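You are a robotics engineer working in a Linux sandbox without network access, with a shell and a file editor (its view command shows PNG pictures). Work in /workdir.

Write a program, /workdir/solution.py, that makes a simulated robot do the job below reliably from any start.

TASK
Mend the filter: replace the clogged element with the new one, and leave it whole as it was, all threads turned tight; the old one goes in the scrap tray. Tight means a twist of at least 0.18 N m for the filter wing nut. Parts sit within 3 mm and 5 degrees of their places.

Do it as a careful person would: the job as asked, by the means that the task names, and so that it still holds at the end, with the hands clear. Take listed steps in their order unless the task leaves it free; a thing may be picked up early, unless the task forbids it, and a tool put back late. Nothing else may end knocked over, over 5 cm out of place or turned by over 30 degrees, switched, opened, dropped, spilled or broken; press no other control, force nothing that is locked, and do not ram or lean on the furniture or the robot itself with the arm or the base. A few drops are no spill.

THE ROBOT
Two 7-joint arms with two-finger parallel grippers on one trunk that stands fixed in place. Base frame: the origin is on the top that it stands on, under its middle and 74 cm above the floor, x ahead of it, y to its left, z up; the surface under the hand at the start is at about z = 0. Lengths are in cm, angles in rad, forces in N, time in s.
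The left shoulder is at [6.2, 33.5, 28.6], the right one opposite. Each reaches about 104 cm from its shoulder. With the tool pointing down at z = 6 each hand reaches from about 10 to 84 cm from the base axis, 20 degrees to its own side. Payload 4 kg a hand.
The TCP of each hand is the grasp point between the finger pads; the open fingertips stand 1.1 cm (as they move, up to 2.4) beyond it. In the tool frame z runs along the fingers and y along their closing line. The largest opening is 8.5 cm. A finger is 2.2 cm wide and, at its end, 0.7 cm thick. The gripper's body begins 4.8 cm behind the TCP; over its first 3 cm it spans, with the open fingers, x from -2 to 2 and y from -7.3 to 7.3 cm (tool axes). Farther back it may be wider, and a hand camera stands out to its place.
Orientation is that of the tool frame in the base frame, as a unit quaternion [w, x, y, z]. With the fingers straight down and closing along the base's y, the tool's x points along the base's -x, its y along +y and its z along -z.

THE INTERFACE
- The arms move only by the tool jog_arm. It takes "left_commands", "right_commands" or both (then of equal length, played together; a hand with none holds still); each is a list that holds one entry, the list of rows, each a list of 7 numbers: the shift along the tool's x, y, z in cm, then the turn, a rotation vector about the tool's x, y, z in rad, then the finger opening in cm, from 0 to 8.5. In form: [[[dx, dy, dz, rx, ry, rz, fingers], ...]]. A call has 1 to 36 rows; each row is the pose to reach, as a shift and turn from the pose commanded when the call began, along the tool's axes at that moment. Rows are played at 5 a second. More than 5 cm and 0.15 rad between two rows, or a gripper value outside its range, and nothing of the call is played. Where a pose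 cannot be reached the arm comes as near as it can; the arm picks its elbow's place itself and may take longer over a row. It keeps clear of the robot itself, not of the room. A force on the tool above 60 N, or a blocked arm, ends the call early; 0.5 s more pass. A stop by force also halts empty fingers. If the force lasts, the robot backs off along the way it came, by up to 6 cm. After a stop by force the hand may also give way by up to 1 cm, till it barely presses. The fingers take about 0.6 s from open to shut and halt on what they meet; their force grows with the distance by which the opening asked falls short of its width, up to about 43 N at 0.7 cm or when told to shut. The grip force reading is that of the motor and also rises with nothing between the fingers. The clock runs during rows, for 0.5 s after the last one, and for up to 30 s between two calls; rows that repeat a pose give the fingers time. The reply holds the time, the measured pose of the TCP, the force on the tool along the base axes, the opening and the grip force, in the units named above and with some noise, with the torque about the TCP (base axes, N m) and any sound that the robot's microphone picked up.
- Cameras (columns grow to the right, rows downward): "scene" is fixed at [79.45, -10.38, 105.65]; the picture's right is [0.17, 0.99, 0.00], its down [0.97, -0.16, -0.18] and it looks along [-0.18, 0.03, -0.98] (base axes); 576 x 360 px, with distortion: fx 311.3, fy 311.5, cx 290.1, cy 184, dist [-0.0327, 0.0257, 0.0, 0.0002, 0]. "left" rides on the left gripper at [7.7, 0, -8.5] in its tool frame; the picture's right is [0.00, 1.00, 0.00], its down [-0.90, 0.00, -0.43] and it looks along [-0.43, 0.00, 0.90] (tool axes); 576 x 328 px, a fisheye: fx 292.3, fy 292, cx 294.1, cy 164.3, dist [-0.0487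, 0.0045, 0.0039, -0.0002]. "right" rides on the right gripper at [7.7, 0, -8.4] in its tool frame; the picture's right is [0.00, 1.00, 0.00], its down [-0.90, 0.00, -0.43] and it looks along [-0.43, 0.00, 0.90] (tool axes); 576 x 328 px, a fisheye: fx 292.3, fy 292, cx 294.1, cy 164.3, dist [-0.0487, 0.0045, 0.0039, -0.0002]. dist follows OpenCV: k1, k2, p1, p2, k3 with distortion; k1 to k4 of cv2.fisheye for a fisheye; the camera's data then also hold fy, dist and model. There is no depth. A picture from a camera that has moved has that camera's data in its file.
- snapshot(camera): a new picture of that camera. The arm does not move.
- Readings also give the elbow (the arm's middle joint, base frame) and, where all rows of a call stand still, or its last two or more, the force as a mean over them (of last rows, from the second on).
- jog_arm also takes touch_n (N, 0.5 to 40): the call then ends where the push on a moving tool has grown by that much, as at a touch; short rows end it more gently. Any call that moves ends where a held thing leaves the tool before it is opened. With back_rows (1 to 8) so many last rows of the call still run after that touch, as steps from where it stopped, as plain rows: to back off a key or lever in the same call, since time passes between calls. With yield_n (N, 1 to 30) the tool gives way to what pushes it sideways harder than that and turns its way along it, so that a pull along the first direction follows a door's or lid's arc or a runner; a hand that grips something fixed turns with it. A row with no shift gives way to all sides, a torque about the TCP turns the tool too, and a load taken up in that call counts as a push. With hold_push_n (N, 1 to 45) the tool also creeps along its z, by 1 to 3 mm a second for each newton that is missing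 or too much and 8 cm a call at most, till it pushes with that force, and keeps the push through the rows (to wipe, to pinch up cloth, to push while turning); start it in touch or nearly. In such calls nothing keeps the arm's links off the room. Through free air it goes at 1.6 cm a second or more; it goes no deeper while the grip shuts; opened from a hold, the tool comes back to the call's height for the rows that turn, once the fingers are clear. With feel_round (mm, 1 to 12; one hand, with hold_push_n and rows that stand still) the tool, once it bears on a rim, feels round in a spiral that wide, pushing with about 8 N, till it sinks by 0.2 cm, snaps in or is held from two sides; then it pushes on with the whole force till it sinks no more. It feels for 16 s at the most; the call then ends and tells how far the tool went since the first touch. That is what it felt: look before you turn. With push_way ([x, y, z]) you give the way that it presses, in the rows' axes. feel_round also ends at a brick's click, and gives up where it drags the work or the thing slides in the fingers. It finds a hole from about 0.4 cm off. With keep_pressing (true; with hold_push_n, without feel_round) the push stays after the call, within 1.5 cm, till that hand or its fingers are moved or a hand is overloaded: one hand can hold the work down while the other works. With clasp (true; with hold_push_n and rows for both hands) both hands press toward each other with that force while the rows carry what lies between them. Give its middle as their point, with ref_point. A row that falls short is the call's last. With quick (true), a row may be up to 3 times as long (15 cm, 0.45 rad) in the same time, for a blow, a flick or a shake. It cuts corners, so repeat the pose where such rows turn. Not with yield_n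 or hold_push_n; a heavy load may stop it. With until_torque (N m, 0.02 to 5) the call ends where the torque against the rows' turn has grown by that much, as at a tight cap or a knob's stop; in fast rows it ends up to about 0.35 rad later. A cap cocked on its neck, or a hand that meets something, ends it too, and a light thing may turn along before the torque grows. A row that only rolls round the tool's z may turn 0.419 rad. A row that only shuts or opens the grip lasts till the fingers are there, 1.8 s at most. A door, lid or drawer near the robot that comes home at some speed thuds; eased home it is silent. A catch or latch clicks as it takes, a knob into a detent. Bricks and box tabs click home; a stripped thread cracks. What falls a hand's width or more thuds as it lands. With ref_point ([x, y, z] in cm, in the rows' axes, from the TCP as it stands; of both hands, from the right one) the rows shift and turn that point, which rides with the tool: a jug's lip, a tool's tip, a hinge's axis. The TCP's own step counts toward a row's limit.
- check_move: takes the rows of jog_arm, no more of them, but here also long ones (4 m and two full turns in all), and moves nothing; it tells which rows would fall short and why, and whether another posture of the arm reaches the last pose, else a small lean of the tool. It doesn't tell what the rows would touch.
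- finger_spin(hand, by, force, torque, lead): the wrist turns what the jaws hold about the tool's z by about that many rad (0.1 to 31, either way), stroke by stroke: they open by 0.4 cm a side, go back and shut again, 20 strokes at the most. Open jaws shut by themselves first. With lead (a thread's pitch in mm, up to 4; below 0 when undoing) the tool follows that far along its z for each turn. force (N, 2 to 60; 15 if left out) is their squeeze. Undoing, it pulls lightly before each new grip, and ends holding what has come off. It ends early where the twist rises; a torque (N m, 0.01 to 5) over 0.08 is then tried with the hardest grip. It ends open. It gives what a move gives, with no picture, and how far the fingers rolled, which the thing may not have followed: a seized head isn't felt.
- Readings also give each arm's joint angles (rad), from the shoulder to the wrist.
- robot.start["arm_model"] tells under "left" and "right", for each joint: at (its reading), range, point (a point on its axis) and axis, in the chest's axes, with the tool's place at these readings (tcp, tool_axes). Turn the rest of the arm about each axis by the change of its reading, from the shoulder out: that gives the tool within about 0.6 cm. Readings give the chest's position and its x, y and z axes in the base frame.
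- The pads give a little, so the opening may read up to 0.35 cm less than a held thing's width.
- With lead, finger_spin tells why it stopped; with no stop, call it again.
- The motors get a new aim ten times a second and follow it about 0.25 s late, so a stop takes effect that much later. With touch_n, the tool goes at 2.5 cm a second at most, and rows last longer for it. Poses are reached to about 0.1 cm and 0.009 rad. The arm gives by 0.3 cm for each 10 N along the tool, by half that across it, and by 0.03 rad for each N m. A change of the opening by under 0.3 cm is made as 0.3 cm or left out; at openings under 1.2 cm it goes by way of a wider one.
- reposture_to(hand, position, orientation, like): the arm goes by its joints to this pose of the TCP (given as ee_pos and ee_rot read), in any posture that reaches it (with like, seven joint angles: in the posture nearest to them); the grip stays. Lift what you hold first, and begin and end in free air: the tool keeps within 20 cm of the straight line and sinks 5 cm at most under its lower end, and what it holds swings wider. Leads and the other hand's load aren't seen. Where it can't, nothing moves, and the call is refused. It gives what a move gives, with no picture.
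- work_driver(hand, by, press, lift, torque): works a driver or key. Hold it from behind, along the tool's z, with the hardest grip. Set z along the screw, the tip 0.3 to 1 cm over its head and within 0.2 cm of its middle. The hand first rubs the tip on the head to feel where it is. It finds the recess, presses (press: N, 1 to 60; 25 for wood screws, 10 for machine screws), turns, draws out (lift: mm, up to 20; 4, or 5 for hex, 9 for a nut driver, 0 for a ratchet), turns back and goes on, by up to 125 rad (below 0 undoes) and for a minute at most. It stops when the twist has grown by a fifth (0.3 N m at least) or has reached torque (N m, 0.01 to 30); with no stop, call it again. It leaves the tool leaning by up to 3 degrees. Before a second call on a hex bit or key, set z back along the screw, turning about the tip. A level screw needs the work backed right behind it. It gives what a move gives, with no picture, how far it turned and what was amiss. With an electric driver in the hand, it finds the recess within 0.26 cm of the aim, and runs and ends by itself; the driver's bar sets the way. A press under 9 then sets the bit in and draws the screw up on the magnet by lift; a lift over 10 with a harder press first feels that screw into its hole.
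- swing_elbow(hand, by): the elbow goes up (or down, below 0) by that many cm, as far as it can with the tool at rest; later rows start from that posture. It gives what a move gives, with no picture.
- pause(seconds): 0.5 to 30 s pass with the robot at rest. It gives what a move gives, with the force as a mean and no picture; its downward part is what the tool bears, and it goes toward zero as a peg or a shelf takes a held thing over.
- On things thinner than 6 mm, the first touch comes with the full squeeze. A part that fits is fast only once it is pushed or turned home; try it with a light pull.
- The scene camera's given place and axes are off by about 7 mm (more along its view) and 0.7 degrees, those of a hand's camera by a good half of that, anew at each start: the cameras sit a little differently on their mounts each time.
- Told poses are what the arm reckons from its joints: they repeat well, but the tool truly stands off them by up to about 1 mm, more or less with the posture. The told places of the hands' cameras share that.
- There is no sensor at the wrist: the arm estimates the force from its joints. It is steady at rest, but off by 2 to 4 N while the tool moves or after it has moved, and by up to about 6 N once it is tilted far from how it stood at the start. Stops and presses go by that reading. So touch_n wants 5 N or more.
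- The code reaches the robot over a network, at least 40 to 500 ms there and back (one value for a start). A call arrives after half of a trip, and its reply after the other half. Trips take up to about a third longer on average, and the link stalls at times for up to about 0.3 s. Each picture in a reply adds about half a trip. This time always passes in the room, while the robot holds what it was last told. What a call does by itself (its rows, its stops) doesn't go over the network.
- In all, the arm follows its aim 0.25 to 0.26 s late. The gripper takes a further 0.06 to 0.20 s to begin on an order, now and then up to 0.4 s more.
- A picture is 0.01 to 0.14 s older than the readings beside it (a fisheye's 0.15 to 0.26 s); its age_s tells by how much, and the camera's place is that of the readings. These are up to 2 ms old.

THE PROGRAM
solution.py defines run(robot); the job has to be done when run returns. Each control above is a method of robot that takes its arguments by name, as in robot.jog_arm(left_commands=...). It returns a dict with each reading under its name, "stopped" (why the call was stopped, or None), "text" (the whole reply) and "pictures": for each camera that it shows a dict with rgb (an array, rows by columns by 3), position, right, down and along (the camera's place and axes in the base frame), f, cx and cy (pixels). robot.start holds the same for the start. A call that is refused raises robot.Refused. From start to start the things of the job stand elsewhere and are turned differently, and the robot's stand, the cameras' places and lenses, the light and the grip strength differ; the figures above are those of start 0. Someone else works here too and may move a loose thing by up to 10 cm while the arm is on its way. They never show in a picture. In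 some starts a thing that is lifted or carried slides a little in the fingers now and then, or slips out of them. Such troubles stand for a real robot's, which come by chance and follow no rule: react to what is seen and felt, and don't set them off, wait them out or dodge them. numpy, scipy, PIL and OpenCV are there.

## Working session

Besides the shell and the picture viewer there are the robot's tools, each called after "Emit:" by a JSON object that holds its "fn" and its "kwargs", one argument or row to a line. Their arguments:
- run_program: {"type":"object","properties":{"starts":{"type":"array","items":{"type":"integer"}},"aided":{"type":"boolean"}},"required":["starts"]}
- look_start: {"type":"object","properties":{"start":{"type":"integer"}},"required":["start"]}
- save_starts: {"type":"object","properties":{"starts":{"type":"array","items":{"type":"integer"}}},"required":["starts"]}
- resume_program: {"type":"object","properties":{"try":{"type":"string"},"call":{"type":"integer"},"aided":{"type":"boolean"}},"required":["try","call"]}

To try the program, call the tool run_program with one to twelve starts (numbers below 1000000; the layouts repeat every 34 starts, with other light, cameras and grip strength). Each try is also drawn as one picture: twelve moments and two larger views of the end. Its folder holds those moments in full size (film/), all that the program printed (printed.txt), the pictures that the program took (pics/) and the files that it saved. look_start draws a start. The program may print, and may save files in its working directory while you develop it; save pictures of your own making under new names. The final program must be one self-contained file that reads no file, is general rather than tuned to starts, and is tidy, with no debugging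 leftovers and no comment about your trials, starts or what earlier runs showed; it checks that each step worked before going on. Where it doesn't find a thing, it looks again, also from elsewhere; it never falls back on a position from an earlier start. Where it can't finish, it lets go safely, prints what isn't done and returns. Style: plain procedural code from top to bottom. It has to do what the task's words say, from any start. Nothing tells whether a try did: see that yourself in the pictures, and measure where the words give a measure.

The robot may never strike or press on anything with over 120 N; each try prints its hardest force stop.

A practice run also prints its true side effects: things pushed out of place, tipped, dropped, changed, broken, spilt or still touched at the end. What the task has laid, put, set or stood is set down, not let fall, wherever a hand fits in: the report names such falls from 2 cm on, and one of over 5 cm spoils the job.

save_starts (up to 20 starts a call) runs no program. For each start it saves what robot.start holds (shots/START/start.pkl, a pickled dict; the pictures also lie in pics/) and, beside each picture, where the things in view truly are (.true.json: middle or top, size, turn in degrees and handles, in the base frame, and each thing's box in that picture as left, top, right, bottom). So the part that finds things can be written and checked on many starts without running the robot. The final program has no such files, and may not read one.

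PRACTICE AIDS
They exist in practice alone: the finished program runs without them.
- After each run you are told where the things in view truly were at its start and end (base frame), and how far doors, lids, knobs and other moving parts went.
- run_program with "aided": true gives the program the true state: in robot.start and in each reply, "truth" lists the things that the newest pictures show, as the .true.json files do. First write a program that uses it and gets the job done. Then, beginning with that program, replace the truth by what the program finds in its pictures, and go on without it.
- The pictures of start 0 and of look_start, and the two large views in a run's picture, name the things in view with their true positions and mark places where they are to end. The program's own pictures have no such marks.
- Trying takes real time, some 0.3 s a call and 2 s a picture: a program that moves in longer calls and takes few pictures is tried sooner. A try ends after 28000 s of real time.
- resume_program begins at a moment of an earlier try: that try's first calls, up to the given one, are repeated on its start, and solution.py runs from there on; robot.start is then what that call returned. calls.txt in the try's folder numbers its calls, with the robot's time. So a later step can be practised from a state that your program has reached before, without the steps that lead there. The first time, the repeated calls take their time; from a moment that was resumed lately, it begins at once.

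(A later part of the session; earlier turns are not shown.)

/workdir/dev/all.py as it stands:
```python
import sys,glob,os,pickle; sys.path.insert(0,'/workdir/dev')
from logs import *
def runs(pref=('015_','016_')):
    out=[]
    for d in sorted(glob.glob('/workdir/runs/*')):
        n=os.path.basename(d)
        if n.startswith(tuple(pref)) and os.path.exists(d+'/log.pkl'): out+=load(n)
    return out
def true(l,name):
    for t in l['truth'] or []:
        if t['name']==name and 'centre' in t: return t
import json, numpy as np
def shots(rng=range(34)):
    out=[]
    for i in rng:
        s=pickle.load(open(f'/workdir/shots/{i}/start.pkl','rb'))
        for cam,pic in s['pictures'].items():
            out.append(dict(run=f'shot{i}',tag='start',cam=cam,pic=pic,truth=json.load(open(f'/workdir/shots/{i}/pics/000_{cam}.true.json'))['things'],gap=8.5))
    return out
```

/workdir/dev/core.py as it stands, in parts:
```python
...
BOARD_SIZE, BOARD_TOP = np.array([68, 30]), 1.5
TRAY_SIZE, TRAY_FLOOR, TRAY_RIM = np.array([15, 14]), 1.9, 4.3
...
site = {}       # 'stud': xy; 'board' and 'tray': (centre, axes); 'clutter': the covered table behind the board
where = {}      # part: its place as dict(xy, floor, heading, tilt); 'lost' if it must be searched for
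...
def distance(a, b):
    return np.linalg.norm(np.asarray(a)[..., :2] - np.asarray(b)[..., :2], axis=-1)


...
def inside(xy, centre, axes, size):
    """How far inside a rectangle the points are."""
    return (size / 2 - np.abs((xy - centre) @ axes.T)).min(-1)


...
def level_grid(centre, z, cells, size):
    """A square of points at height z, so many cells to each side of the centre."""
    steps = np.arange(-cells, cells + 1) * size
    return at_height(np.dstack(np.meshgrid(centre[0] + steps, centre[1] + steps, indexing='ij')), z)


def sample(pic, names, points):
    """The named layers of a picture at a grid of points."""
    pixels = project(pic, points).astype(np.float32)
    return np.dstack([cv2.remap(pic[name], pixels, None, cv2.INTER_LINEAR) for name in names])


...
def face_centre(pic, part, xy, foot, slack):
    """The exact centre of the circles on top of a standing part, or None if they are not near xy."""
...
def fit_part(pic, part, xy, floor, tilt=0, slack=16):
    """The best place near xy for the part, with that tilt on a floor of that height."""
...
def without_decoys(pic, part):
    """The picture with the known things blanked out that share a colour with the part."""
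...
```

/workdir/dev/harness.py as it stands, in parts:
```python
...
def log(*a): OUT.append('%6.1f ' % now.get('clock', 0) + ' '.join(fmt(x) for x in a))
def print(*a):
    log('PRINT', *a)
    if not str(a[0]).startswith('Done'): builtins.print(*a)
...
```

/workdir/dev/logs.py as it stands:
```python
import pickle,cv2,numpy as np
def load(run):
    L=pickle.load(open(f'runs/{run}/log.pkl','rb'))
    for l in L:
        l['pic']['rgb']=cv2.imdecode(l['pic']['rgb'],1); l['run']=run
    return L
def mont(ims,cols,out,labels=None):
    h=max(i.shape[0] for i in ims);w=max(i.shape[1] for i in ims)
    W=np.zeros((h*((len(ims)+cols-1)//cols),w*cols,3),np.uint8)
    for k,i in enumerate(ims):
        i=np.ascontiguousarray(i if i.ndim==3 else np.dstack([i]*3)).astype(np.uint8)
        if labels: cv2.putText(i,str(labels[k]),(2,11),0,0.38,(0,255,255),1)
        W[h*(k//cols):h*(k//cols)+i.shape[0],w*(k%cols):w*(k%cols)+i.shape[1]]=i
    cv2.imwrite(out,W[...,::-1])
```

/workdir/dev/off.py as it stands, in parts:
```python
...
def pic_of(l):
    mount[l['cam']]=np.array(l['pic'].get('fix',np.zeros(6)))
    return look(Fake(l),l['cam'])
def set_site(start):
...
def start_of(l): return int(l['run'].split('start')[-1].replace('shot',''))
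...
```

View /tmp/m.png

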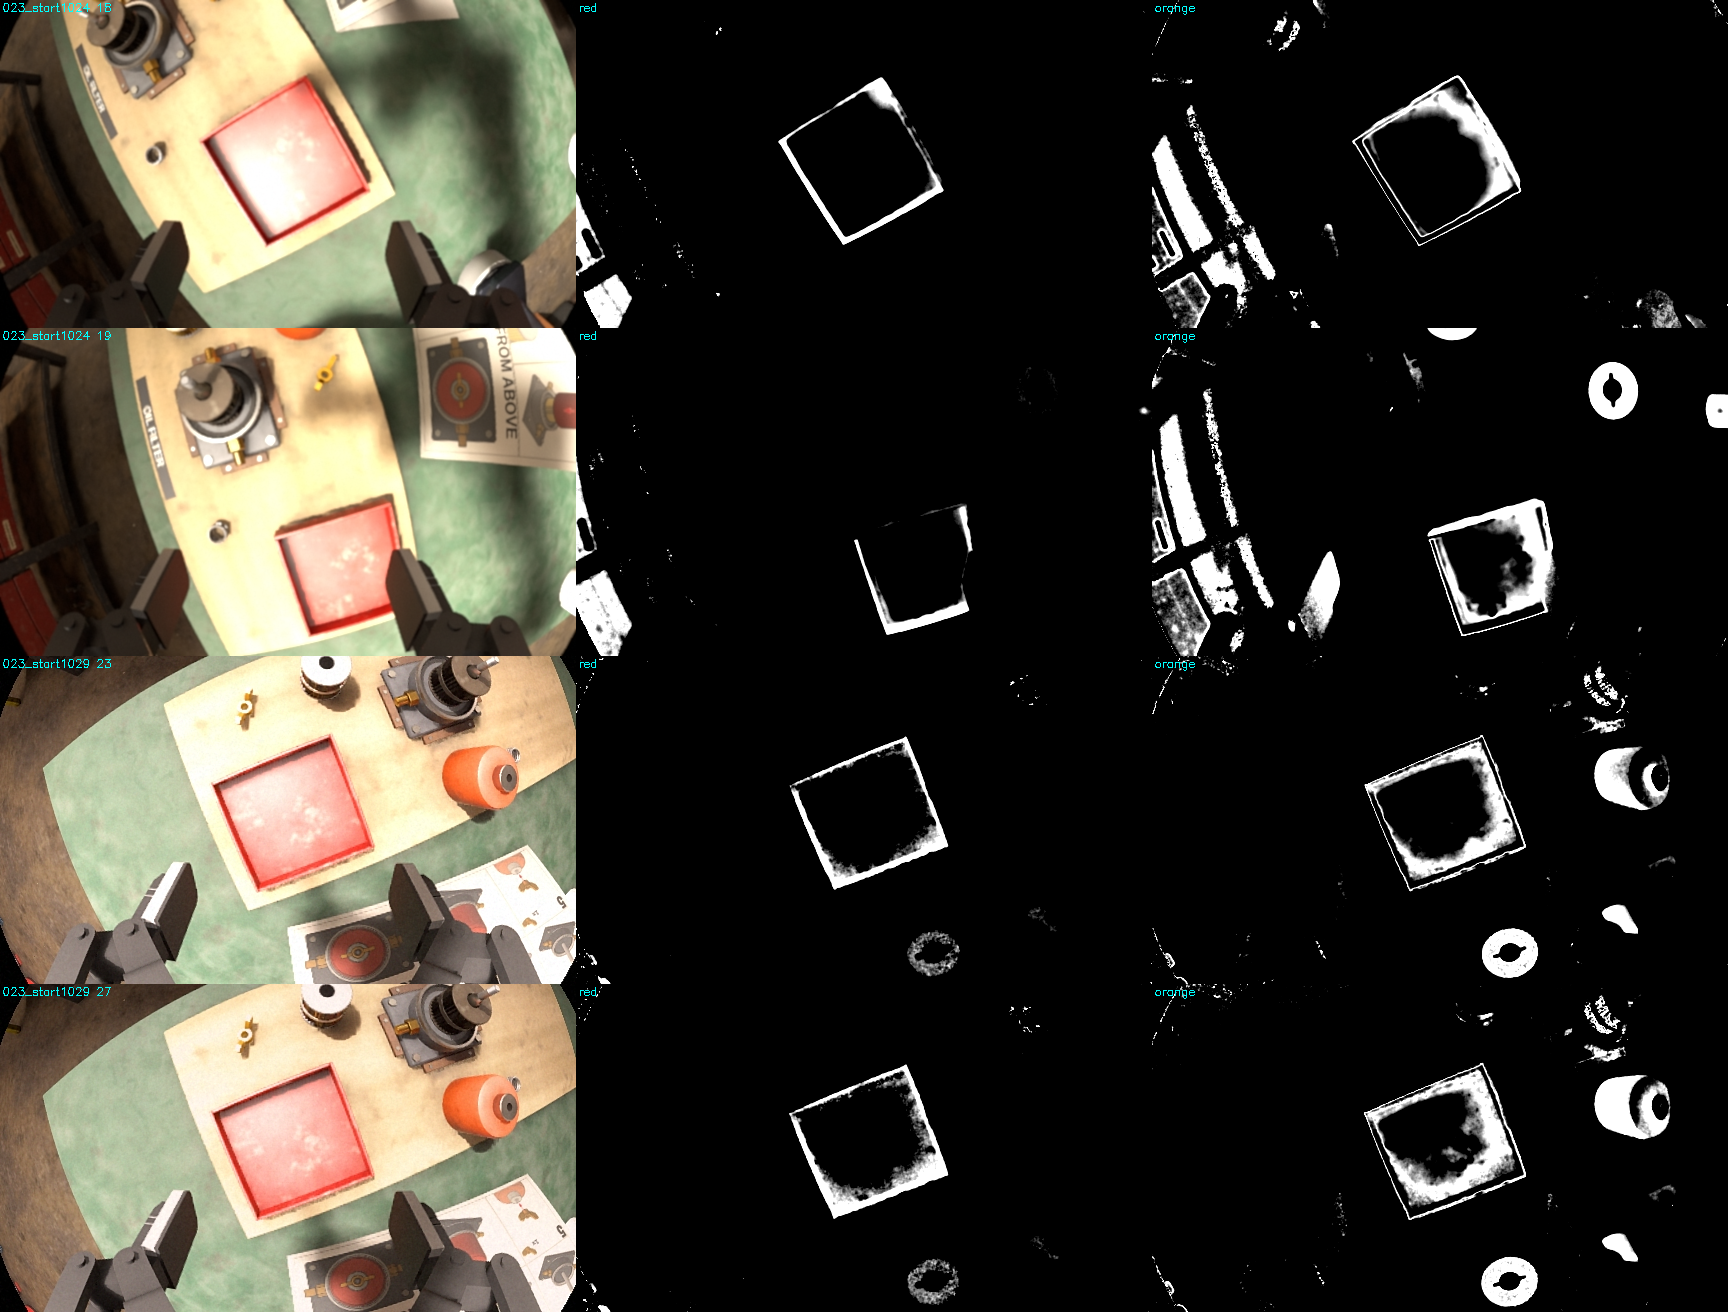

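```bash
cd /workdir && cat > /tmp/m.py <<'EOF'
import sys; sys.path.insert(0,'dev')
from off import *
from logs import *
ims=[];labs=[]
L=load('023_start1023')
for k in (15,26,27):
    site.update(L[k]['site']); where.clear(); where.update(L[k]['where'])
    p=pic_of(L[k]); q=without_decoys(p,'new element'); ims+= [p['rgb'], np.dstack([p['brass'],p['steel'],p['dark']])*255, q['clear']*255]; labs+=['%d'%k,'brass/steel/dark','clear']
    print(k,fit_part(q,'new element',where['new element']['xy'],1.5))
mont(ims,3,'/tmp/m.png',labs)
EOF
python3 /tmp/m.py
```

```text
15 {'xy': array([ 66.55, -14.9 ]), 'floor': 1.5, 'heading': np.float64(0.0), 'tilt': 0, 'score': np.float32(0.7395296), 'edges': np.float32(0.6264257)}
26 {'xy': array([38.79, 14.67]), 'floor': 1.5, 'heading': np.float64(0.0), 'tilt': 0, 'score': np.float32(0.19189903), 'edges': np.float32(0.5407246)}
27 {'xy': array([38.94, 14.73]), 'floor': 1.5, 'heading': np.float64(0.0), 'tilt': 0, 'score': np.float32(0.44047496), 'edges': np.float32(0.6918516)}
```

View /tmp/m.png

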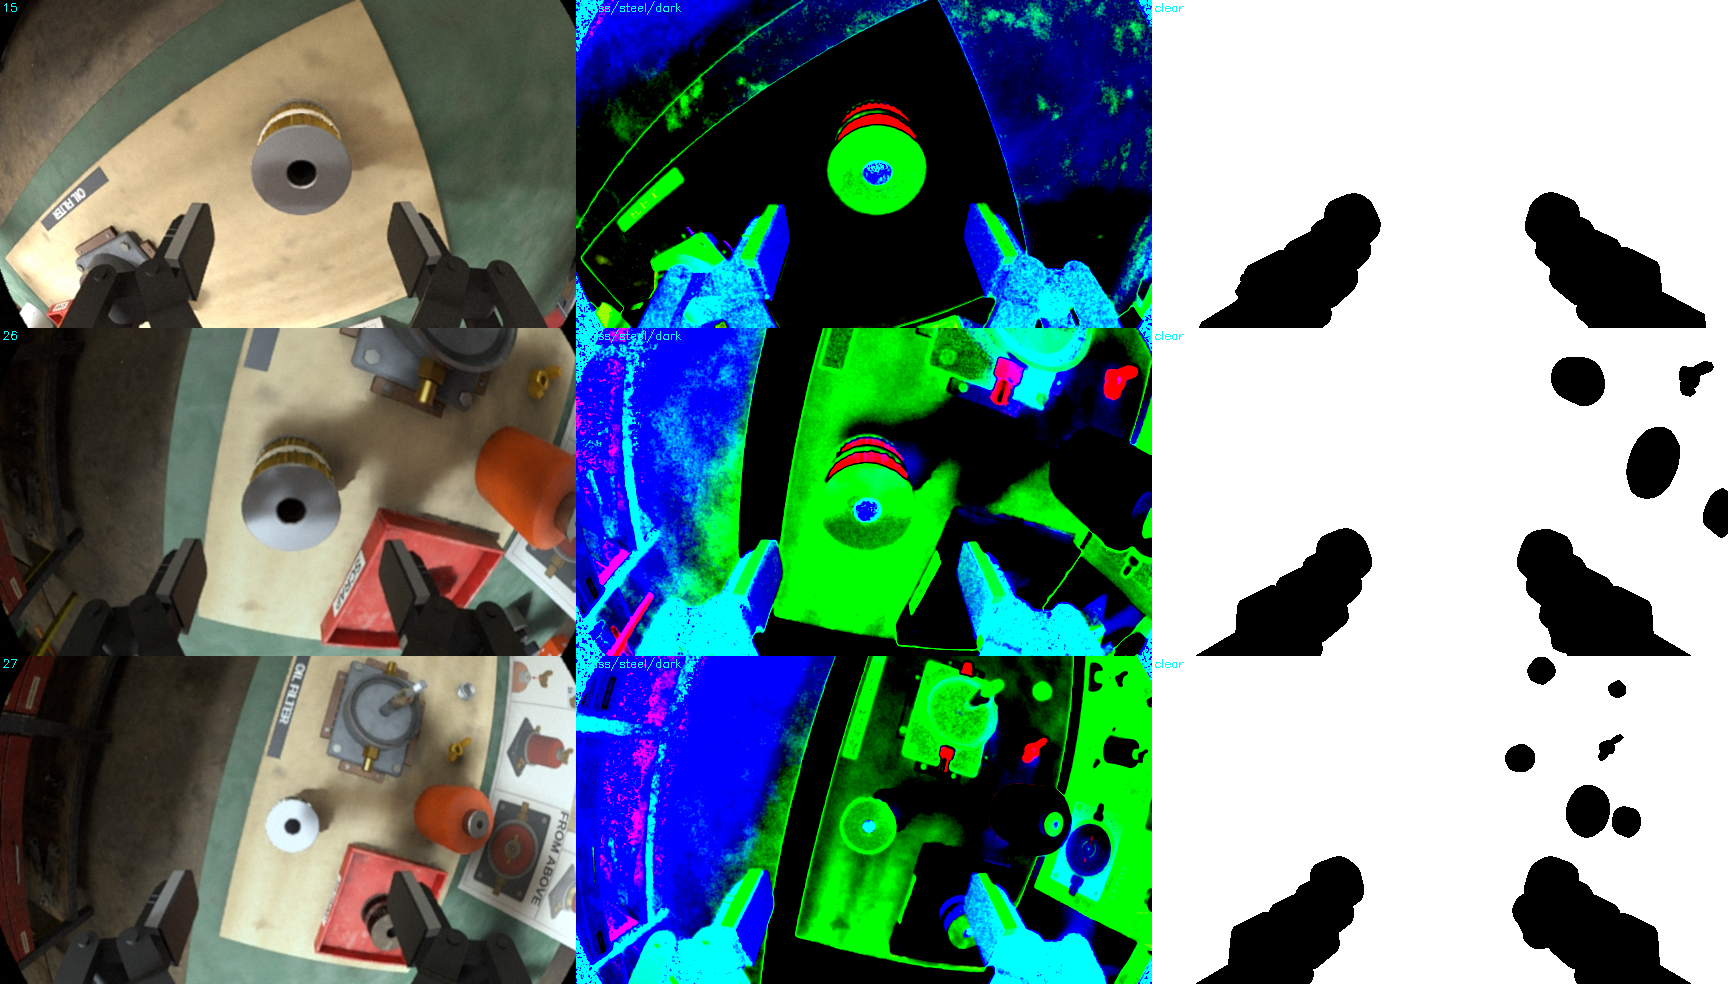

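```bash
cd /workdir && cat dev/all.py; cat dev/t_spot.py; cat > dev/t_col.py <<'EOF'
import sys,glob,os; sys.path.insert(0,'dev')
from off import *
from logs import *
rows=[]
for d in sorted(glob.glob('runs/0[12]*')):
    run=d[5:]
    if int(run[:3])<18 or not os.path.exists(d+'/log.pkl'): continue
    L=load(run); st=int(run.split('start')[1])
    for k,l in enumerate(L):
        if l['cam']=='scene' or 'new element' not in l['where']: continue
        w=l['where']['new element']
        if w.get('lost') or w.get('lying') or w.get('tilt') or w['floor']!=1.5 or not ('close_look' in l['tag'] or 'look_down' in l['tag']): continue
        site.update(l['site']); p=pic_of(l)
        cen=face_centre(p,'new element',w['xy'],1.5,0.8)
        if cen is None: continue
        p['f32']=cv2.GaussianBlur(p['rgb'].astype(np.float32),(0,0),0.6)+4
        G=level_grid(cen,7.7,12,0.2); r=distance(G,cen); S=sample(p,['f32'],G)[(r>1.1)&(r<2.3)&(sample(p,['clear'],G)[...,0]>0.9)]
        G=level_grid(site['board'][0],1.5,80,0.5); m=(inside(G[...,:2],*site['board'],BOARD_SIZE)>1)&(inside(G[...,:2],*site['tray'],TRAY_SIZE)<-3)&(distance(G,site['stud'])>12)&(sample(p,['clear'],G)[...,0]>0.9)
        W=sample(p,['f32'],G)[m]; st_w=sample(p,['steel'],G)[m][:,0]
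        if len(S)<50 or len(W)<200: continue
        f=lambda X,q:(np.percentile(X[:,1]/X[:,0],q),np.percentile(X[:,2]/X[:,0],q),np.percentile((X[:,1]-X[:,2])/X[:,0],q))
        rows.append((run,k,np.median(W[:,0]),f(W,(15,50,80)),np.median(S[:,0]),f(S,(20,50,80)),(st_w>0.5).mean(),W,S))
pickle.dump(rows,open('/tmp/col.pkl','wb'))
print(len(rows))
for r in sorted(rows,key=lambda r:-r[6])[:22]: print(r[0],r[1],'%.2f'%r[6],'W R%d'%r[2],'g',r[3][0],'b',r[3][1],'y',r[3][2],'| S R%d'%r[4],'g',r[5][0][1].round(2),'b',r[5][1],'y',r[5][2])
print()
for r in sorted(rows,key=lambda r:-r[5][2][1])[:14]: print(r[0],r[1],'%.2f'%r[6],'W R%d'%r[2],'g',r[3][0],'b',r[3][1],'y',r[3][2],'| S R%d'%r[4],'g',r[5][0][1].round(2),'b',r[5][1],'y',r[5][2])
EOF
timeout 570 python3 dev/t_col.py
```

```text
import sys,glob,os,pickle; sys.path.insert(0,'/workdir/dev')
from logs import *
def runs(pref=('015_','016_')):
    out=[]
    for d in sorted(glob.glob('/workdir/runs/*')):
        n=os.path.basename(d)
        if n.startswith(tuple(pref)) and os.path.exists(d+'/log.pkl'): out+=load(n)
    return out
def true(l,name):
    for t in l['truth'] or []:
        if t['name']==name and 'centre' in t: return t
import json, numpy as np
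def shots(rng=range(34)):
    out=[]
    for i in rng:
        s=pickle.load(open(f'/workdir/shots/{i}/start.pkl','rb'))
        for cam,pic in s['pictures'].items():
            out.append(dict(run=f'shot{i}',tag='start',cam=cam,pic=pic,truth=json.load(open(f'/workdir/shots/{i}/pics/000_{cam}.true.json'))['things'],gap=8.5))
    return out
import sys; sys.path.insert(0,'dev')
from off import *
import random,collections
shoulder.update(left=np.array([6.2,33.5,28.6]),right=np.array([6.2,-33.5,28.6]))
random.seed(0); res=collections.defaultdict(list); t0=time.time()
for d in sorted(glob.glob('runs/020*')+glob.glob('runs/019*')):
    L=load(os.path.basename(d)); site.update(L[-1]['site']); p0=pic_of(L[0]); note_clutter(p0); seen=set()
    for i,l in enumerate(L):
        if 'close_look' not in l['tag']: continue
        for part,n in NAME.items():
            t=true(l,n)
            if not t or distance(t['centre'],l['tcp'])>5 or distance(t['centre'],site['stud'])<1 or t['centre'][2]<0: continue
            k=(part,tuple(np.round(t['centre'])))
            if k in seen: continue
            seen.add(k)
            site.update(l['site']); where.clear(); where.update(l['where'])
            s=spot(pic_of(l),part,np.array(t['centre'][:2]),PARTS[part]['radius']+2)
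            ly=45<t['tilt']<135
            e=distance(s['xy'],t['centre']) if s['score'] else 9
            res[part,ly].append((e,s['score'],s.get('lying')==ly))
            if e>0.7 or s['score']<0.3 or s.get('lying')!=ly: print(l['run'],i,part,t['centre'],t['tilt'],'err %.1f score %.2f'%(e,s['score']),s.get('lying'),s.get('floor'))
for k in sorted(res):
    a=np.array(res[k]); print(k,len(a),'err med %.2f'%np.median(a[:,0]),'score',np.percentile(a[:,1],[0,10,50]),'ok',a[:,2].sum())
print(time.time()-t0)
591
023_start1023 19 0.65 W R206 g [0.87 0.97 1.01] b [0.65 0.8  0.87] y [0.14 0.16 0.21] | S R221 g 1.08 b [1.1  1.11 1.11] y [-0.04 -0.03 -0.03]
023_start1023 64 0.58 W R166 g [0.46 0.95 1.01] b [0.18 0.79 0.89] y [0.12 0.17 0.25] | S R125 g 1.04 b [0.98 1.06 1.11] y [-0.05 -0.03  0.01]
023_start1023 74 0.58 W R169 g [0.46 0.95 1.01] b [0.18 0.79 0.89] y [0.12 0.17 0.24] | S R130 g 1.04 b [0.98 1.07 1.11] y [-0.05 -0.03  0.01]
023_start1023 48 0.58 W R169 g [0.46 0.95 1.01] b [0.18 0.79 0.89] y [0.12 0.17 0.25] | S R127 g 1.04 b [0.99 1.07 1.12] y [-0.05 -0.03  0.  ]
023_start1023 50 0.58 W R177 g [0.46 0.95 1.01] b [0.19 0.79 0.89] y [0.12 0.17 0.25] | S R132 g 1.04 b [0.98 1.06 1.11] y [-0.05 -0.03  0.01]
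023_start1023 78 0.58 W R163 g [0.46 0.95 1.01] b [0.18 0.79 0.89] y [0.12 0.17 0.25] | S R126 g 1.04 b [0.98 1.07 1.12] y [-0.05 -0.03  0.02]
023_start1023 46 0.58 W R167 g [0.46 0.95 1.01] b [0.18 0.79 0.89] y [0.11 0.17 0.25] | S R124 g 1.03 b [0.98 1.06 1.11] y [-0.05 -0.03  0.01]
023_start1023 69 0.58 W R163 g [0.45 0.95 1.01] b [0.18 0.79 0.89] y [0.12 0.17 0.25] | S R123 g 1.04 b [0.97 1.06 1.11] y [-0.05 -0.03  0.01]
023_start1023 56 0.57 W R174 g [0.46 0.95 1.01] b [0.18 0.79 0.89] y [0.12 0.17 0.25] | S R129 g 1.03 b [0.98 1.06 1.12] y [-0.05 -0.03  0.01]
023_start1023 76 0.57 W R182 g [0.47 0.95 1.01] b [0.18 0.79 0.89] y [0.11 0.17 0.24] | S R136 g 1.03 b [0.98 1.07 1.11] y [-0.05 -0.03  0.01]
023_start1023 44 0.57 W R171 g [0.46 0.95 1.01] b [0.18 0.79 0.89] y [0.12 0.17 0.25] | S R124 g 1.03 b [0.99 1.06 1.11] y [-0.05 -0.03  0.01]
023_start1023 53 0.57 W R172 g [0.46 0.95 1.01] b [0.18 0.79 0.89] y [0.12 0.17 0.24] | S R127 g 1.03 b [0.98 1.06 1.11] y [-0.05 -0.03  0.01]
023_start1023 67 0.57 W R161 g [0.46 0.95 1.01] b [0.18 0.79 0.88] y [0.12 0.17 0.25] | S R118 g 1.03 b [0.98 1.06 1.11] y [-0.05 -0.03  0.01]
023_start1023 72 0.57 W R164 g [0.45 0.95 1.01] b [0.18 0.79 0.89] y [0.12 0.17 0.25] | S R119 g 1.03 b [0.98 1.06 1.11] y [-0.05 -0.02  0.01]
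023_start1023 42 0.57 W R172 g [0.45 0.95 1.01] b [0.18 0.79 0.89] y [0.12 0.17 0.25] | S R125 g 1.03 b [0.98 1.07 1.12] y [-0.05 -0.03  0.01]
023_start1023 58 0.57 W R163 g [0.46 0.95 1.01] b [0.18 0.79 0.89] y [0.12 0.17 0.25] | S R119 g 1.03 b [0.99 1.06 1.12] y [-0.05 -0.03  0.01]
023_start1023 62 0.57 W R155 g [0.45 0.95 1.01] b [0.18 0.79 0.89] y [0.12 0.17 0.25] | S R114 g 1.04 b [0.99 1.06 1.11] y [-0.05 -0.03  0.01]
023_start1023 60 0.57 W R164 g [0.46 0.95 1.01] b [0.18 0.79 0.89] y [0.12 0.17 0.25] | S R121 g 1.03 b [0.98 1.06 1.11] y [-0.05 -0.03  0.01]
023_start1023 30 0.55 W R170 g [0.47 0.95 1.01] b [0.18 0.79 0.89] y [0.12 0.17 0.25] | S R129 g 1.03 b [0.98 1.07 1.12] y [-0.05 -0.03  0.01]
023_start1023 40 0.55 W R157 g [0.45 0.95 1.01] b [0.18 0.79 0.89] y [0.12 0.17 0.25] | S R118 g 1.03 b [0.98 1.06 1.12] y [-0.05 -0.03  0.01]
023_start1023 28 0.55 W R157 g [0.46 0.95 1.01] b [0.18 0.79 0.89] y [0.12 0.17 0.25] | S R122 g 1.04 b [0.98 1.07 1.11] y [-0.05 -0.03  0.01]
023_start1023 34 0.54 W R171 g [0.46 0.95 1.01] b [0.18 0.79 0.89] y [0.12 0.17 0.25] | S R130 g 1.03 b [0.98 1.07 1.12] y [-0.05 -0.03  0.01]

020_start11 24 0.02 W R176 g [0.79 0.83 0.86] b [0.51 0.56 0.62] y [0.24 0.26 0.28] | S R82 g 0.9 b [0.76 0.76 0.79] y [0.12 0.14 0.14]
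020_start11 65 0.07 W R211 g [0.81 0.84 0.88] b [0.54 0.6  0.64] y [0.23 0.24 0.27] | S R204 g 0.9 b [0.76 0.76 0.77] y [0.13 0.14 0.14]
020_start11 26 0.02 W R187 g [0.78 0.83 0.86] b [0.5  0.56 0.62] y [0.24 0.26 0.28] | S R89 g 0.9 b [0.76 0.77 0.79] y [0.12 0.14 0.14]
020_start11 29 0.02 W R188 g [0.78 0.83 0.86] b [0.5  0.56 0.62] y [0.24 0.26 0.28] | S R90 g 0.9 b [0.76 0.77 0.79] y [0.12 0.13 0.14]
020_start11 97 0.02 W R182 g [0.79 0.82 0.84] b [0.51 0.56 0.59] y [0.24 0.26 0.27] | S R108 g 0.9 b [0.76 0.78 0.81] y [0.11 0.12 0.13]
020_start11 30 0.04 W R178 g [0.8  0.83 0.86] b [0.53 0.56 0.62] y [0.24 0.26 0.27] | S R96 g 0.91 b [0.78 0.79 0.8 ] y [0.12 0.12 0.13]
020_start11 85 0.02 W R180 g [0.79 0.82 0.84] b [0.51 0.56 0.59] y [0.24 0.26 0.27] | S R108 g 0.91 b [0.76 0.78 0.81] y [0.11 0.12 0.13]
020_start11 64 0.04 W R174 g [0.81 0.83 0.86] b [0.53 0.56 0.62] y [0.24 0.26 0.27] | S R99 g 0.91 b [0.77 0.79 0.8 ] y [0.12 0.12 0.13]
020_start11 53 0.04 W R167 g [0.8  0.83 0.86] b [0.53 0.56 0.62] y [0.24 0.26 0.27] | S R95 g 0.91 b [0.78 0.79 0.8 ] y [0.12 0.12 0.13]
020_start12 15 0.14 W R199 g [0.8  0.83 0.86] b [0.54 0.6  0.7 ] y [0.19 0.23 0.25] | S R98 g 0.86 b [0.71 0.73 0.8 ] y [0.1  0.12 0.13]
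020_start11 84 0.03 W R183 g [0.81 0.83 0.86] b [0.53 0.56 0.62] y [0.24 0.26 0.27] | S R105 g 0.91 b [0.78 0.79 0.8 ] y [0.12 0.12 0.13]
020_start11 96 0.04 W R186 g [0.81 0.83 0.86] b [0.53 0.56 0.62] y [0.24 0.26 0.27] | S R107 g 0.91 b [0.78 0.79 0.8 ] y [0.12 0.12 0.13]
020_start11 38 0.04 W R174 g [0.81 0.83 0.86] b [0.53 0.56 0.62] y [0.24 0.26 0.27] | S R99 g 0.91 b [0.78 0.79 0.8 ] y [0.12 0.12 0.13]
020_start11 54 0.02 W R175 g [0.79 0.82 0.84] b [0.51 0.56 0.59] y [0.24 0.26 0.27] | S R110 g 0.91 b [0.75 0.79 0.81] y [0.11 0.12 0.13]
```

Emit:
{"fn": "save_starts", "kwargs": {
  "starts": [2040,2041,2042,2043,2044,2045,2046,2047,2048,2049,2050,2051,2052,2053,2054,2055,2056,2057,2058,2059]
}}

```text
shots/2040: start.pkl, pics/000_scene.true.json, pics/000_right.true.json, pics/000_left.true.json
shots/2041: start.pkl, pics/000_scene.true.json, pics/000_right.true.json, pics/000_left.true.json
shots/2042: start.pkl, pics/000_scene.true.json, pics/000_right.true.json, pics/000_left.true.json
shots/2043: start.pkl, pics/000_scene.true.json, pics/000_right.true.json, pics/000_left.true.json
shots/2044: start.pkl, pics/000_scene.true.json, pics/000_right.true.json, pics/000_left.true.json
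shots/2045: start.pkl, pics/000_scene.true.json, pics/000_right.true.json, pics/000_left.true.json
shots/2046: start.pkl, pics/000_scene.true.json, pics/000_right.true.json, pics/000_left.true.json
shots/2047: start.pkl, pics/000_scene.true.json, pics/000_right.true.json, pics/000_left.true.json
shots/2048: start.pkl, pics/000_scene.true.json, pics/000_right.true.json, pics/000_left.true.json
shots/2049: start.pkl, pics/000_scene.true.json, pics/000_right.true.json, pics/000_left.true.json
shots/2050: start.pkl, pics/000_scene.true.json, pics/000_right.true.json, pics/000_left.true.json
shots/2051: start.pkl, pics/000_scene.true.json, pics/000_right.true.json, pics/000_left.true.json
shots/2052: start.pkl, pics/000_scene.true.json, pics/000_right.true.json, pics/000_left.true.json
shots/2053: start.pkl, pics/000_scene.true.json, pics/000_right.true.json, pics/000_left.true.json
shots/2054: start.pkl, pics/000_scene.true.json, pics/000_right.true.json, pics/000_left.true.json
shots/2055: start.pkl, pics/000_scene.true.json, pics/000_right.true.json, pics/000_left.true.json
shots/2056: start.pkl, pics/000_scene.true.json, pics/000_right.true.json, pics/000_left.true.json
shots/2057: start.pkl, pics/000_scene.true.json, pics/000_right.true.json, pics/000_left.true.json
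shots/2058: start.pkl, pics/000_scene.true.json, pics/000_right.true.json, pics/000_left.true.json
shots/2059: start.pkl, pics/000_scene.true.json, pics/000_right.true.json, pics/000_left.true.json
```

Emit:
{"fn": "save_starts", "kwargs": {
  "starts": [2060,2061,2062,2063,2064,2065,2066,2067,2068,2069,2070,2071,2072,2073,2074,2075,2076,2077,2078,2079]
}}

```text
shots/2060: start.pkl, pics/000_scene.true.json, pics/000_right.true.json, pics/000_left.true.json
shots/2061: start.pkl, pics/000_scene.true.json, pics/000_right.true.json, pics/000_left.true.json
shots/2062: start.pkl, pics/000_scene.true.json, pics/000_right.true.json, pics/000_left.true.json
shots/2063: start.pkl, pics/000_scene.true.json, pics/000_right.true.json, pics/000_left.true.json
shots/2064: start.pkl, pics/000_scene.true.json, pics/000_right.true.json, pics/000_left.true.json
shots/2065: start.pkl, pics/000_scene.true.json, pics/000_right.true.json, pics/000_left.true.json
shots/2066: start.pkl, pics/000_scene.true.json, pics/000_right.true.json, pics/000_left.true.json
shots/2067: start.pkl, pics/000_scene.true.json, pics/000_right.true.json, pics/000_left.true.json
shots/2068: start.pkl, pics/000_scene.true.json, pics/000_right.true.json, pics/000_left.true.json
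shots/2069: start.pkl, pics/000_scene.true.json, pics/000_right.true.json, pics/000_left.true.json
shots/2070: start.pkl, pics/000_scene.true.json, pics/000_right.true.json, pics/000_left.true.json
shots/2071: start.pkl, pics/000_scene.true.json, pics/000_right.true.json, pics/000_left.true.json
shots/2072: start.pkl, pics/000_scene.true.json, pics/000_right.true.json, pics/000_left.true.json
shots/2073: start.pkl, pics/000_scene.true.json, pics/000_right.true.json, pics/000_left.true.json
shots/2074: start.pkl, pics/000_scene.true.json, pics/000_right.true.json, pics/000_left.true.json
shots/2075: start.pkl, pics/000_scene.true.json, pics/000_right.true.json, pics/000_left.true.json
shots/2076: start.pkl, pics/000_scene.true.json, pics/000_right.true.json, pics/000_left.true.json
shots/2077: start.pkl, pics/000_scene.true.json, pics/000_right.true.json, pics/000_left.true.json
shots/2078: start.pkl, pics/000_scene.true.json, pics/000_right.true.json, pics/000_left.true.json
shots/2079: start.pkl, pics/000_scene.true.json, pics/000_right.true.json, pics/000_left.true.json
```

Emit:
{"fn": "save_starts", "kwargs": {
  "starts": [2080,2081,2082,2083,2084,2085,2086,2087,2088,2089,2090,2091,2092,2093,2094,2095,2096,2097,2098,2099]
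}}

```text
shots/2080: start.pkl, pics/000_scene.true.json, pics/000_right.true.json, pics/000_left.true.json
shots/2081: start.pkl, pics/000_scene.true.json, pics/000_right.true.json, pics/000_left.true.json
shots/2082: start.pkl, pics/000_scene.true.json, pics/000_right.true.json, pics/000_left.true.json
shots/2083: start.pkl, pics/000_scene.true.json, pics/000_right.true.json, pics/000_left.true.json
shots/2084: start.pkl, pics/000_scene.true.json, pics/000_right.true.json, pics/000_left.true.json
shots/2085: start.pkl, pics/000_scene.true.json, pics/000_right.true.json, pics/000_left.true.json
shots/2086: start.pkl, pics/000_scene.true.json, pics/000_right.true.json, pics/000_left.true.json
shots/2087: start.pkl, pics/000_scene.true.json, pics/000_right.true.json, pics/000_left.true.json
shots/2088: start.pkl, pics/000_scene.true.json, pics/000_right.true.json, pics/000_left.true.json
shots/2089: start.pkl, pics/000_scene.true.json, pics/000_right.true.json, pics/000_left.true.json
shots/2090: start.pkl, pics/000_scene.true.json, pics/000_right.true.json, pics/000_left.true.json
shots/2091: start.pkl, pics/000_scene.true.json, pics/000_right.true.json, pics/000_left.true.json
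shots/2092: start.pkl, pics/000_scene.true.json, pics/000_right.true.json, pics/000_left.true.json
shots/2093: start.pkl, pics/000_scene.true.json, pics/000_right.true.json, pics/000_left.true.json
shots/2094: start.pkl, pics/000_scene.true.json, pics/000_right.true.json, pics/000_left.true.json
shots/2095: start.pkl, pics/000_scene.true.json, pics/000_right.true.json, pics/000_left.true.json
shots/2096: start.pkl, pics/000_scene.true.json, pics/000_right.true.json, pics/000_left.true.json
shots/2097: start.pkl, pics/000_scene.true.json, pics/000_right.true.json, pics/000_left.true.json
shots/2098: start.pkl, pics/000_scene.true.json, pics/000_right.true.json, pics/000_left.true.json
shots/2099: start.pkl, pics/000_scene.true.json, pics/000_right.true.json, pics/000_left.true.json
```

Emit:
{"fn": "save_starts", "kwargs": {
  "starts": [2100,2101,2102,2103,2104,2105,2106,2107,2108,2109,2110,2111,2112,2113,2114,2115,2116,2117,2118,2119]
}}

```text
shots/2100: start.pkl, pics/000_scene.true.json, pics/000_right.true.json, pics/000_left.true.json
shots/2101: start.pkl, pics/000_scene.true.json, pics/000_right.true.json, pics/000_left.true.json
shots/2102: start.pkl, pics/000_scene.true.json, pics/000_right.true.json, pics/000_left.true.json
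shots/2103: start.pkl, pics/000_scene.true.json, pics/000_right.true.json, pics/000_left.true.json
shots/2104: start.pkl, pics/000_scene.true.json, pics/000_right.true.json, pics/000_left.true.json
shots/2105: start.pkl, pics/000_scene.true.json, pics/000_right.true.json, pics/000_left.true.json
shots/2106: start.pkl, pics/000_scene.true.json, pics/000_right.true.json, pics/000_left.true.json
shots/2107: start.pkl, pics/000_scene.true.json, pics/000_right.true.json, pics/000_left.true.json
shots/2108: start.pkl, pics/000_scene.true.json, pics/000_right.true.json, pics/000_left.true.json
shots/2109: start.pkl, pics/000_scene.true.json, pics/000_right.true.json, pics/000_left.true.json
shots/2110: start.pkl, pics/000_scene.true.json, pics/000_right.true.json, pics/000_left.true.json
shots/2111: start.pkl, pics/000_scene.true.json, pics/000_right.true.json, pics/000_left.true.json
shots/2112: start.pkl, pics/000_scene.true.json, pics/000_right.true.json, pics/000_left.true.json
shots/2113: start.pkl, pics/000_scene.true.json, pics/000_right.true.json, pics/000_left.true.json
shots/2114: start.pkl, pics/000_scene.true.json, pics/000_right.true.json, pics/000_left.true.json
shots/2115: start.pkl, pics/000_scene.true.json, pics/000_right.true.json, pics/000_left.true.json
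shots/2116: start.pkl, pics/000_scene.true.json, pics/000_right.true.json, pics/000_left.true.json
shots/2117: start.pkl, pics/000_scene.true.json, pics/000_right.true.json, pics/000_left.true.json
shots/2118: start.pkl, pics/000_scene.true.json, pics/000_right.true.json, pics/000_left.true.json
shots/2119: start.pkl, pics/000_scene.true.json, pics/000_right.true.json, pics/000_left.true.json
```

Emit:
{"fn": "save_starts", "kwargs": {
  "starts": [2120,2121,2122,2123,2124,2125,2126,2127,2128,2129,2130,2131,2132,2133,2134,2135,2136,2137,2138,2139]
}}

```text
shots/2120: start.pkl, pics/000_scene.true.json, pics/000_right.true.json, pics/000_left.true.json
shots/2121: start.pkl, pics/000_scene.true.json, pics/000_right.true.json, pics/000_left.true.json
shots/2122: start.pkl, pics/000_scene.true.json, pics/000_right.true.json, pics/000_left.true.json
shots/2123: start.pkl, pics/000_scene.true.json, pics/000_right.true.json, pics/000_left.true.json
shots/2124: start.pkl, pics/000_scene.true.json, pics/000_right.true.json, pics/000_left.true.json
shots/2125: start.pkl, pics/000_scene.true.json, pics/000_right.true.json, pics/000_left.true.json
shots/2126: start.pkl, pics/000_scene.true.json, pics/000_right.true.json, pics/000_left.true.json
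shots/2127: start.pkl, pics/000_scene.true.json, pics/000_right.true.json, pics/000_left.true.json
shots/2128: start.pkl, pics/000_scene.true.json, pics/000_right.true.json, pics/000_left.true.json
shots/2129: start.pkl, pics/000_scene.true.json, pics/000_right.true.json, pics/000_left.true.json
shots/2130: start.pkl, pics/000_scene.true.json, pics/000_right.true.json, pics/000_left.true.json
shots/2131: start.pkl, pics/000_scene.true.json, pics/000_right.true.json, pics/000_left.true.json
shots/2132: start.pkl, pics/000_scene.true.json, pics/000_right.true.json, pics/000_left.true.json
shots/2133: start.pkl, pics/000_scene.true.json, pics/000_right.true.json, pics/000_left.true.json
shots/2134: start.pkl, pics/000_scene.true.json, pics/000_right.true.json, pics/000_left.true.json
shots/2135: start.pkl, pics/000_scene.true.json, pics/000_right.true.json, pics/000_left.true.json
shots/2136: start.pkl, pics/000_scene.true.json, pics/000_right.true.json, pics/000_left.true.json
shots/2137: start.pkl, pics/000_scene.true.json, pics/000_right.true.json, pics/000_left.true.json
shots/2138: start.pkl, pics/000_scene.true.json, pics/000_right.true.json, pics/000_left.true.json
shots/2139: start.pkl, pics/000_scene.true.json, pics/000_right.true.json, pics/000_left.true.json
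```

```bash
cd /workdir && cat > dev/t_cast.py <<'EOF'
import sys,glob,os; sys.path.insert(0,'dev')
from off import *
S=shots(list(range(34))+list(range(2040,2140)))
rows=[]
for l in S:
    st=start_of(l); set_site(st); p=dict(l['pic'],fix=np.zeros(6)); f=cv2.GaussianBlur(p['rgb'].astype(np.float32),(0,0),0.6)+4; p['f']=p['f']; p['f32']=f
    G=level_grid(site['board'][0],1.5,80,0.5); m=(inside(G[...,:2],*site['board'],BOARD_SIZE)>2)&(inside(G[...,:2],*site['tray'],TRAY_SIZE)<-3)&(distance(G,site['stud'])>12)
    W=sample(p,['f32'],G)[m]; W=W[(W[:,0]>50)&(W[:,1]-W[:,2]>0.05*W[:,0])&(W[:,1]>0.6*W[:,0])&(W[:,1]<1.12*W[:,0])]
    if len(W)<300: continue
    sat=(W[:,0]>250).mean(); U=W[W[:,0]<250]
    if len(U)<50: U=W
    red,green,blue=f.transpose(2,0,1); g,b=green/red,blue/red
    old=(abs(g-0.85)<0.09)&(abs(b-0.63)<0.12)&(red>90)&(red<250)
    new=(g-b>0.1)&(abs(g-0.89)<0.17)&(b>0.45)&(red>90)&(red<250)
    rows.append((st,['scene','left','right'].index(l['cam']),np.median(W[:,0]),sat,np.median(U[:,1]/U[:,0]),np.median(U[:,2]/U[:,0]),np.percentile(U[:,2]/U[:,0],85),np.median(g[old]),np.median(b[old]),np.median(g[new]),np.median(b[new])))
R=np.array(rows); np.save('/tmp/cast.npy',R)
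for c in range(3):
    r=R[R[:,1]==c]; print(c,len(r))
    for j,n in ((2,'R'),(3,'sat'),(4,'g'),(5,'b'),(6,'b85')): print('  ',n,np.percentile(r[:,j],[0,2,10,50,90,98,100]))
    print('   old err b',np.nanpercentile(r[:,8]-r[:,5],[0,2,10,50,90,98,100]),'g',np.nanpercentile(r[:,7]-r[:,4],[0,2,50,98,100])); print('   new err b',np.nanpercentile(r[:,10]-r[:,5],[0,2,10,50,90,98,100]),'g',np.nanpercentile(r[:,9]-r[:,4],[0,2,50,98,100]))
sc=R[R[:,1]==0]; pick=[]
for j in (2,4,5): o=np.argsort(sc[:,j]); pick+=[int(sc[i,0]) for i in (o[0],o[1],o[-2],o[-1])]
mont([l['pic']['rgb'] for st in pick for l in S if start_of(l)==st and l['cam']=='scene'],4,'/tmp/m.png',pick)
EOF
timeout 570 python3 dev/t_cast.py
```

```text
0 134
   R [ 92.86 122.45 150.41 175.26 203.44 225.15 238.69]
   sat [0.   0.   0.   0.   0.22 0.32 0.4 ]
   g [0.78 0.8  0.82 0.85 0.88 0.93 1.04]
   b [0.51 0.55 0.58 0.62 0.69 0.74 0.89]
   b85 [0.55 0.59 0.62 0.67 0.73 0.79 0.95]
   old err b [-0.22 -0.03  0.02  0.04  0.07  0.08  0.11] g [-0.23 -0.01  0.01  0.03  0.04]
   new err b [0.01 0.02 0.03 0.05 0.08 0.1  0.11] g [-0.   -0.    0.01  0.03  0.04]
1 134
   R [134.17 147.91 161.25 187.69 210.6  234.03 258.72]
   sat [0.   0.   0.   0.03 0.29 0.39 0.89]
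   g [0.77 0.8  0.82 0.85 0.89 0.92 1.  ]
   b [0.51 0.55 0.59 0.63 0.7  0.75 0.77]
   b85 [0.53 0.58 0.63 0.68 0.74 0.8  0.84]
   old err b [-0.07 -0.03  0.01  0.03  0.04  0.05  0.1 ] g [-0.15 -0.01  0.01  0.02  0.04]
   new err b [-0.06  0.02  0.02  0.04  0.05  0.08  0.13] g [-0.    0.    0.01  0.03  0.06]
2 134
   R [131.13 138.69 156.45 182.43 216.72 233.29 249.51]
   sat [0.   0.   0.   0.03 0.29 0.39 0.5 ]
   g [0.79 0.8  0.82 0.85 0.89 0.91 0.92]
   b [0.53 0.55 0.59 0.63 0.68 0.71 0.74]
   b85 [0.58 0.58 0.63 0.68 0.74 0.79 0.82]
   old err b [-0.02 -0.01  0.    0.01  0.03  0.05  0.06] g [-0.01 -0.01  0.    0.02  0.03]
   new err b [0.   0.   0.01 0.02 0.05 0.08 0.12] g [-0.    0.    0.01  0.03  0.05]
```

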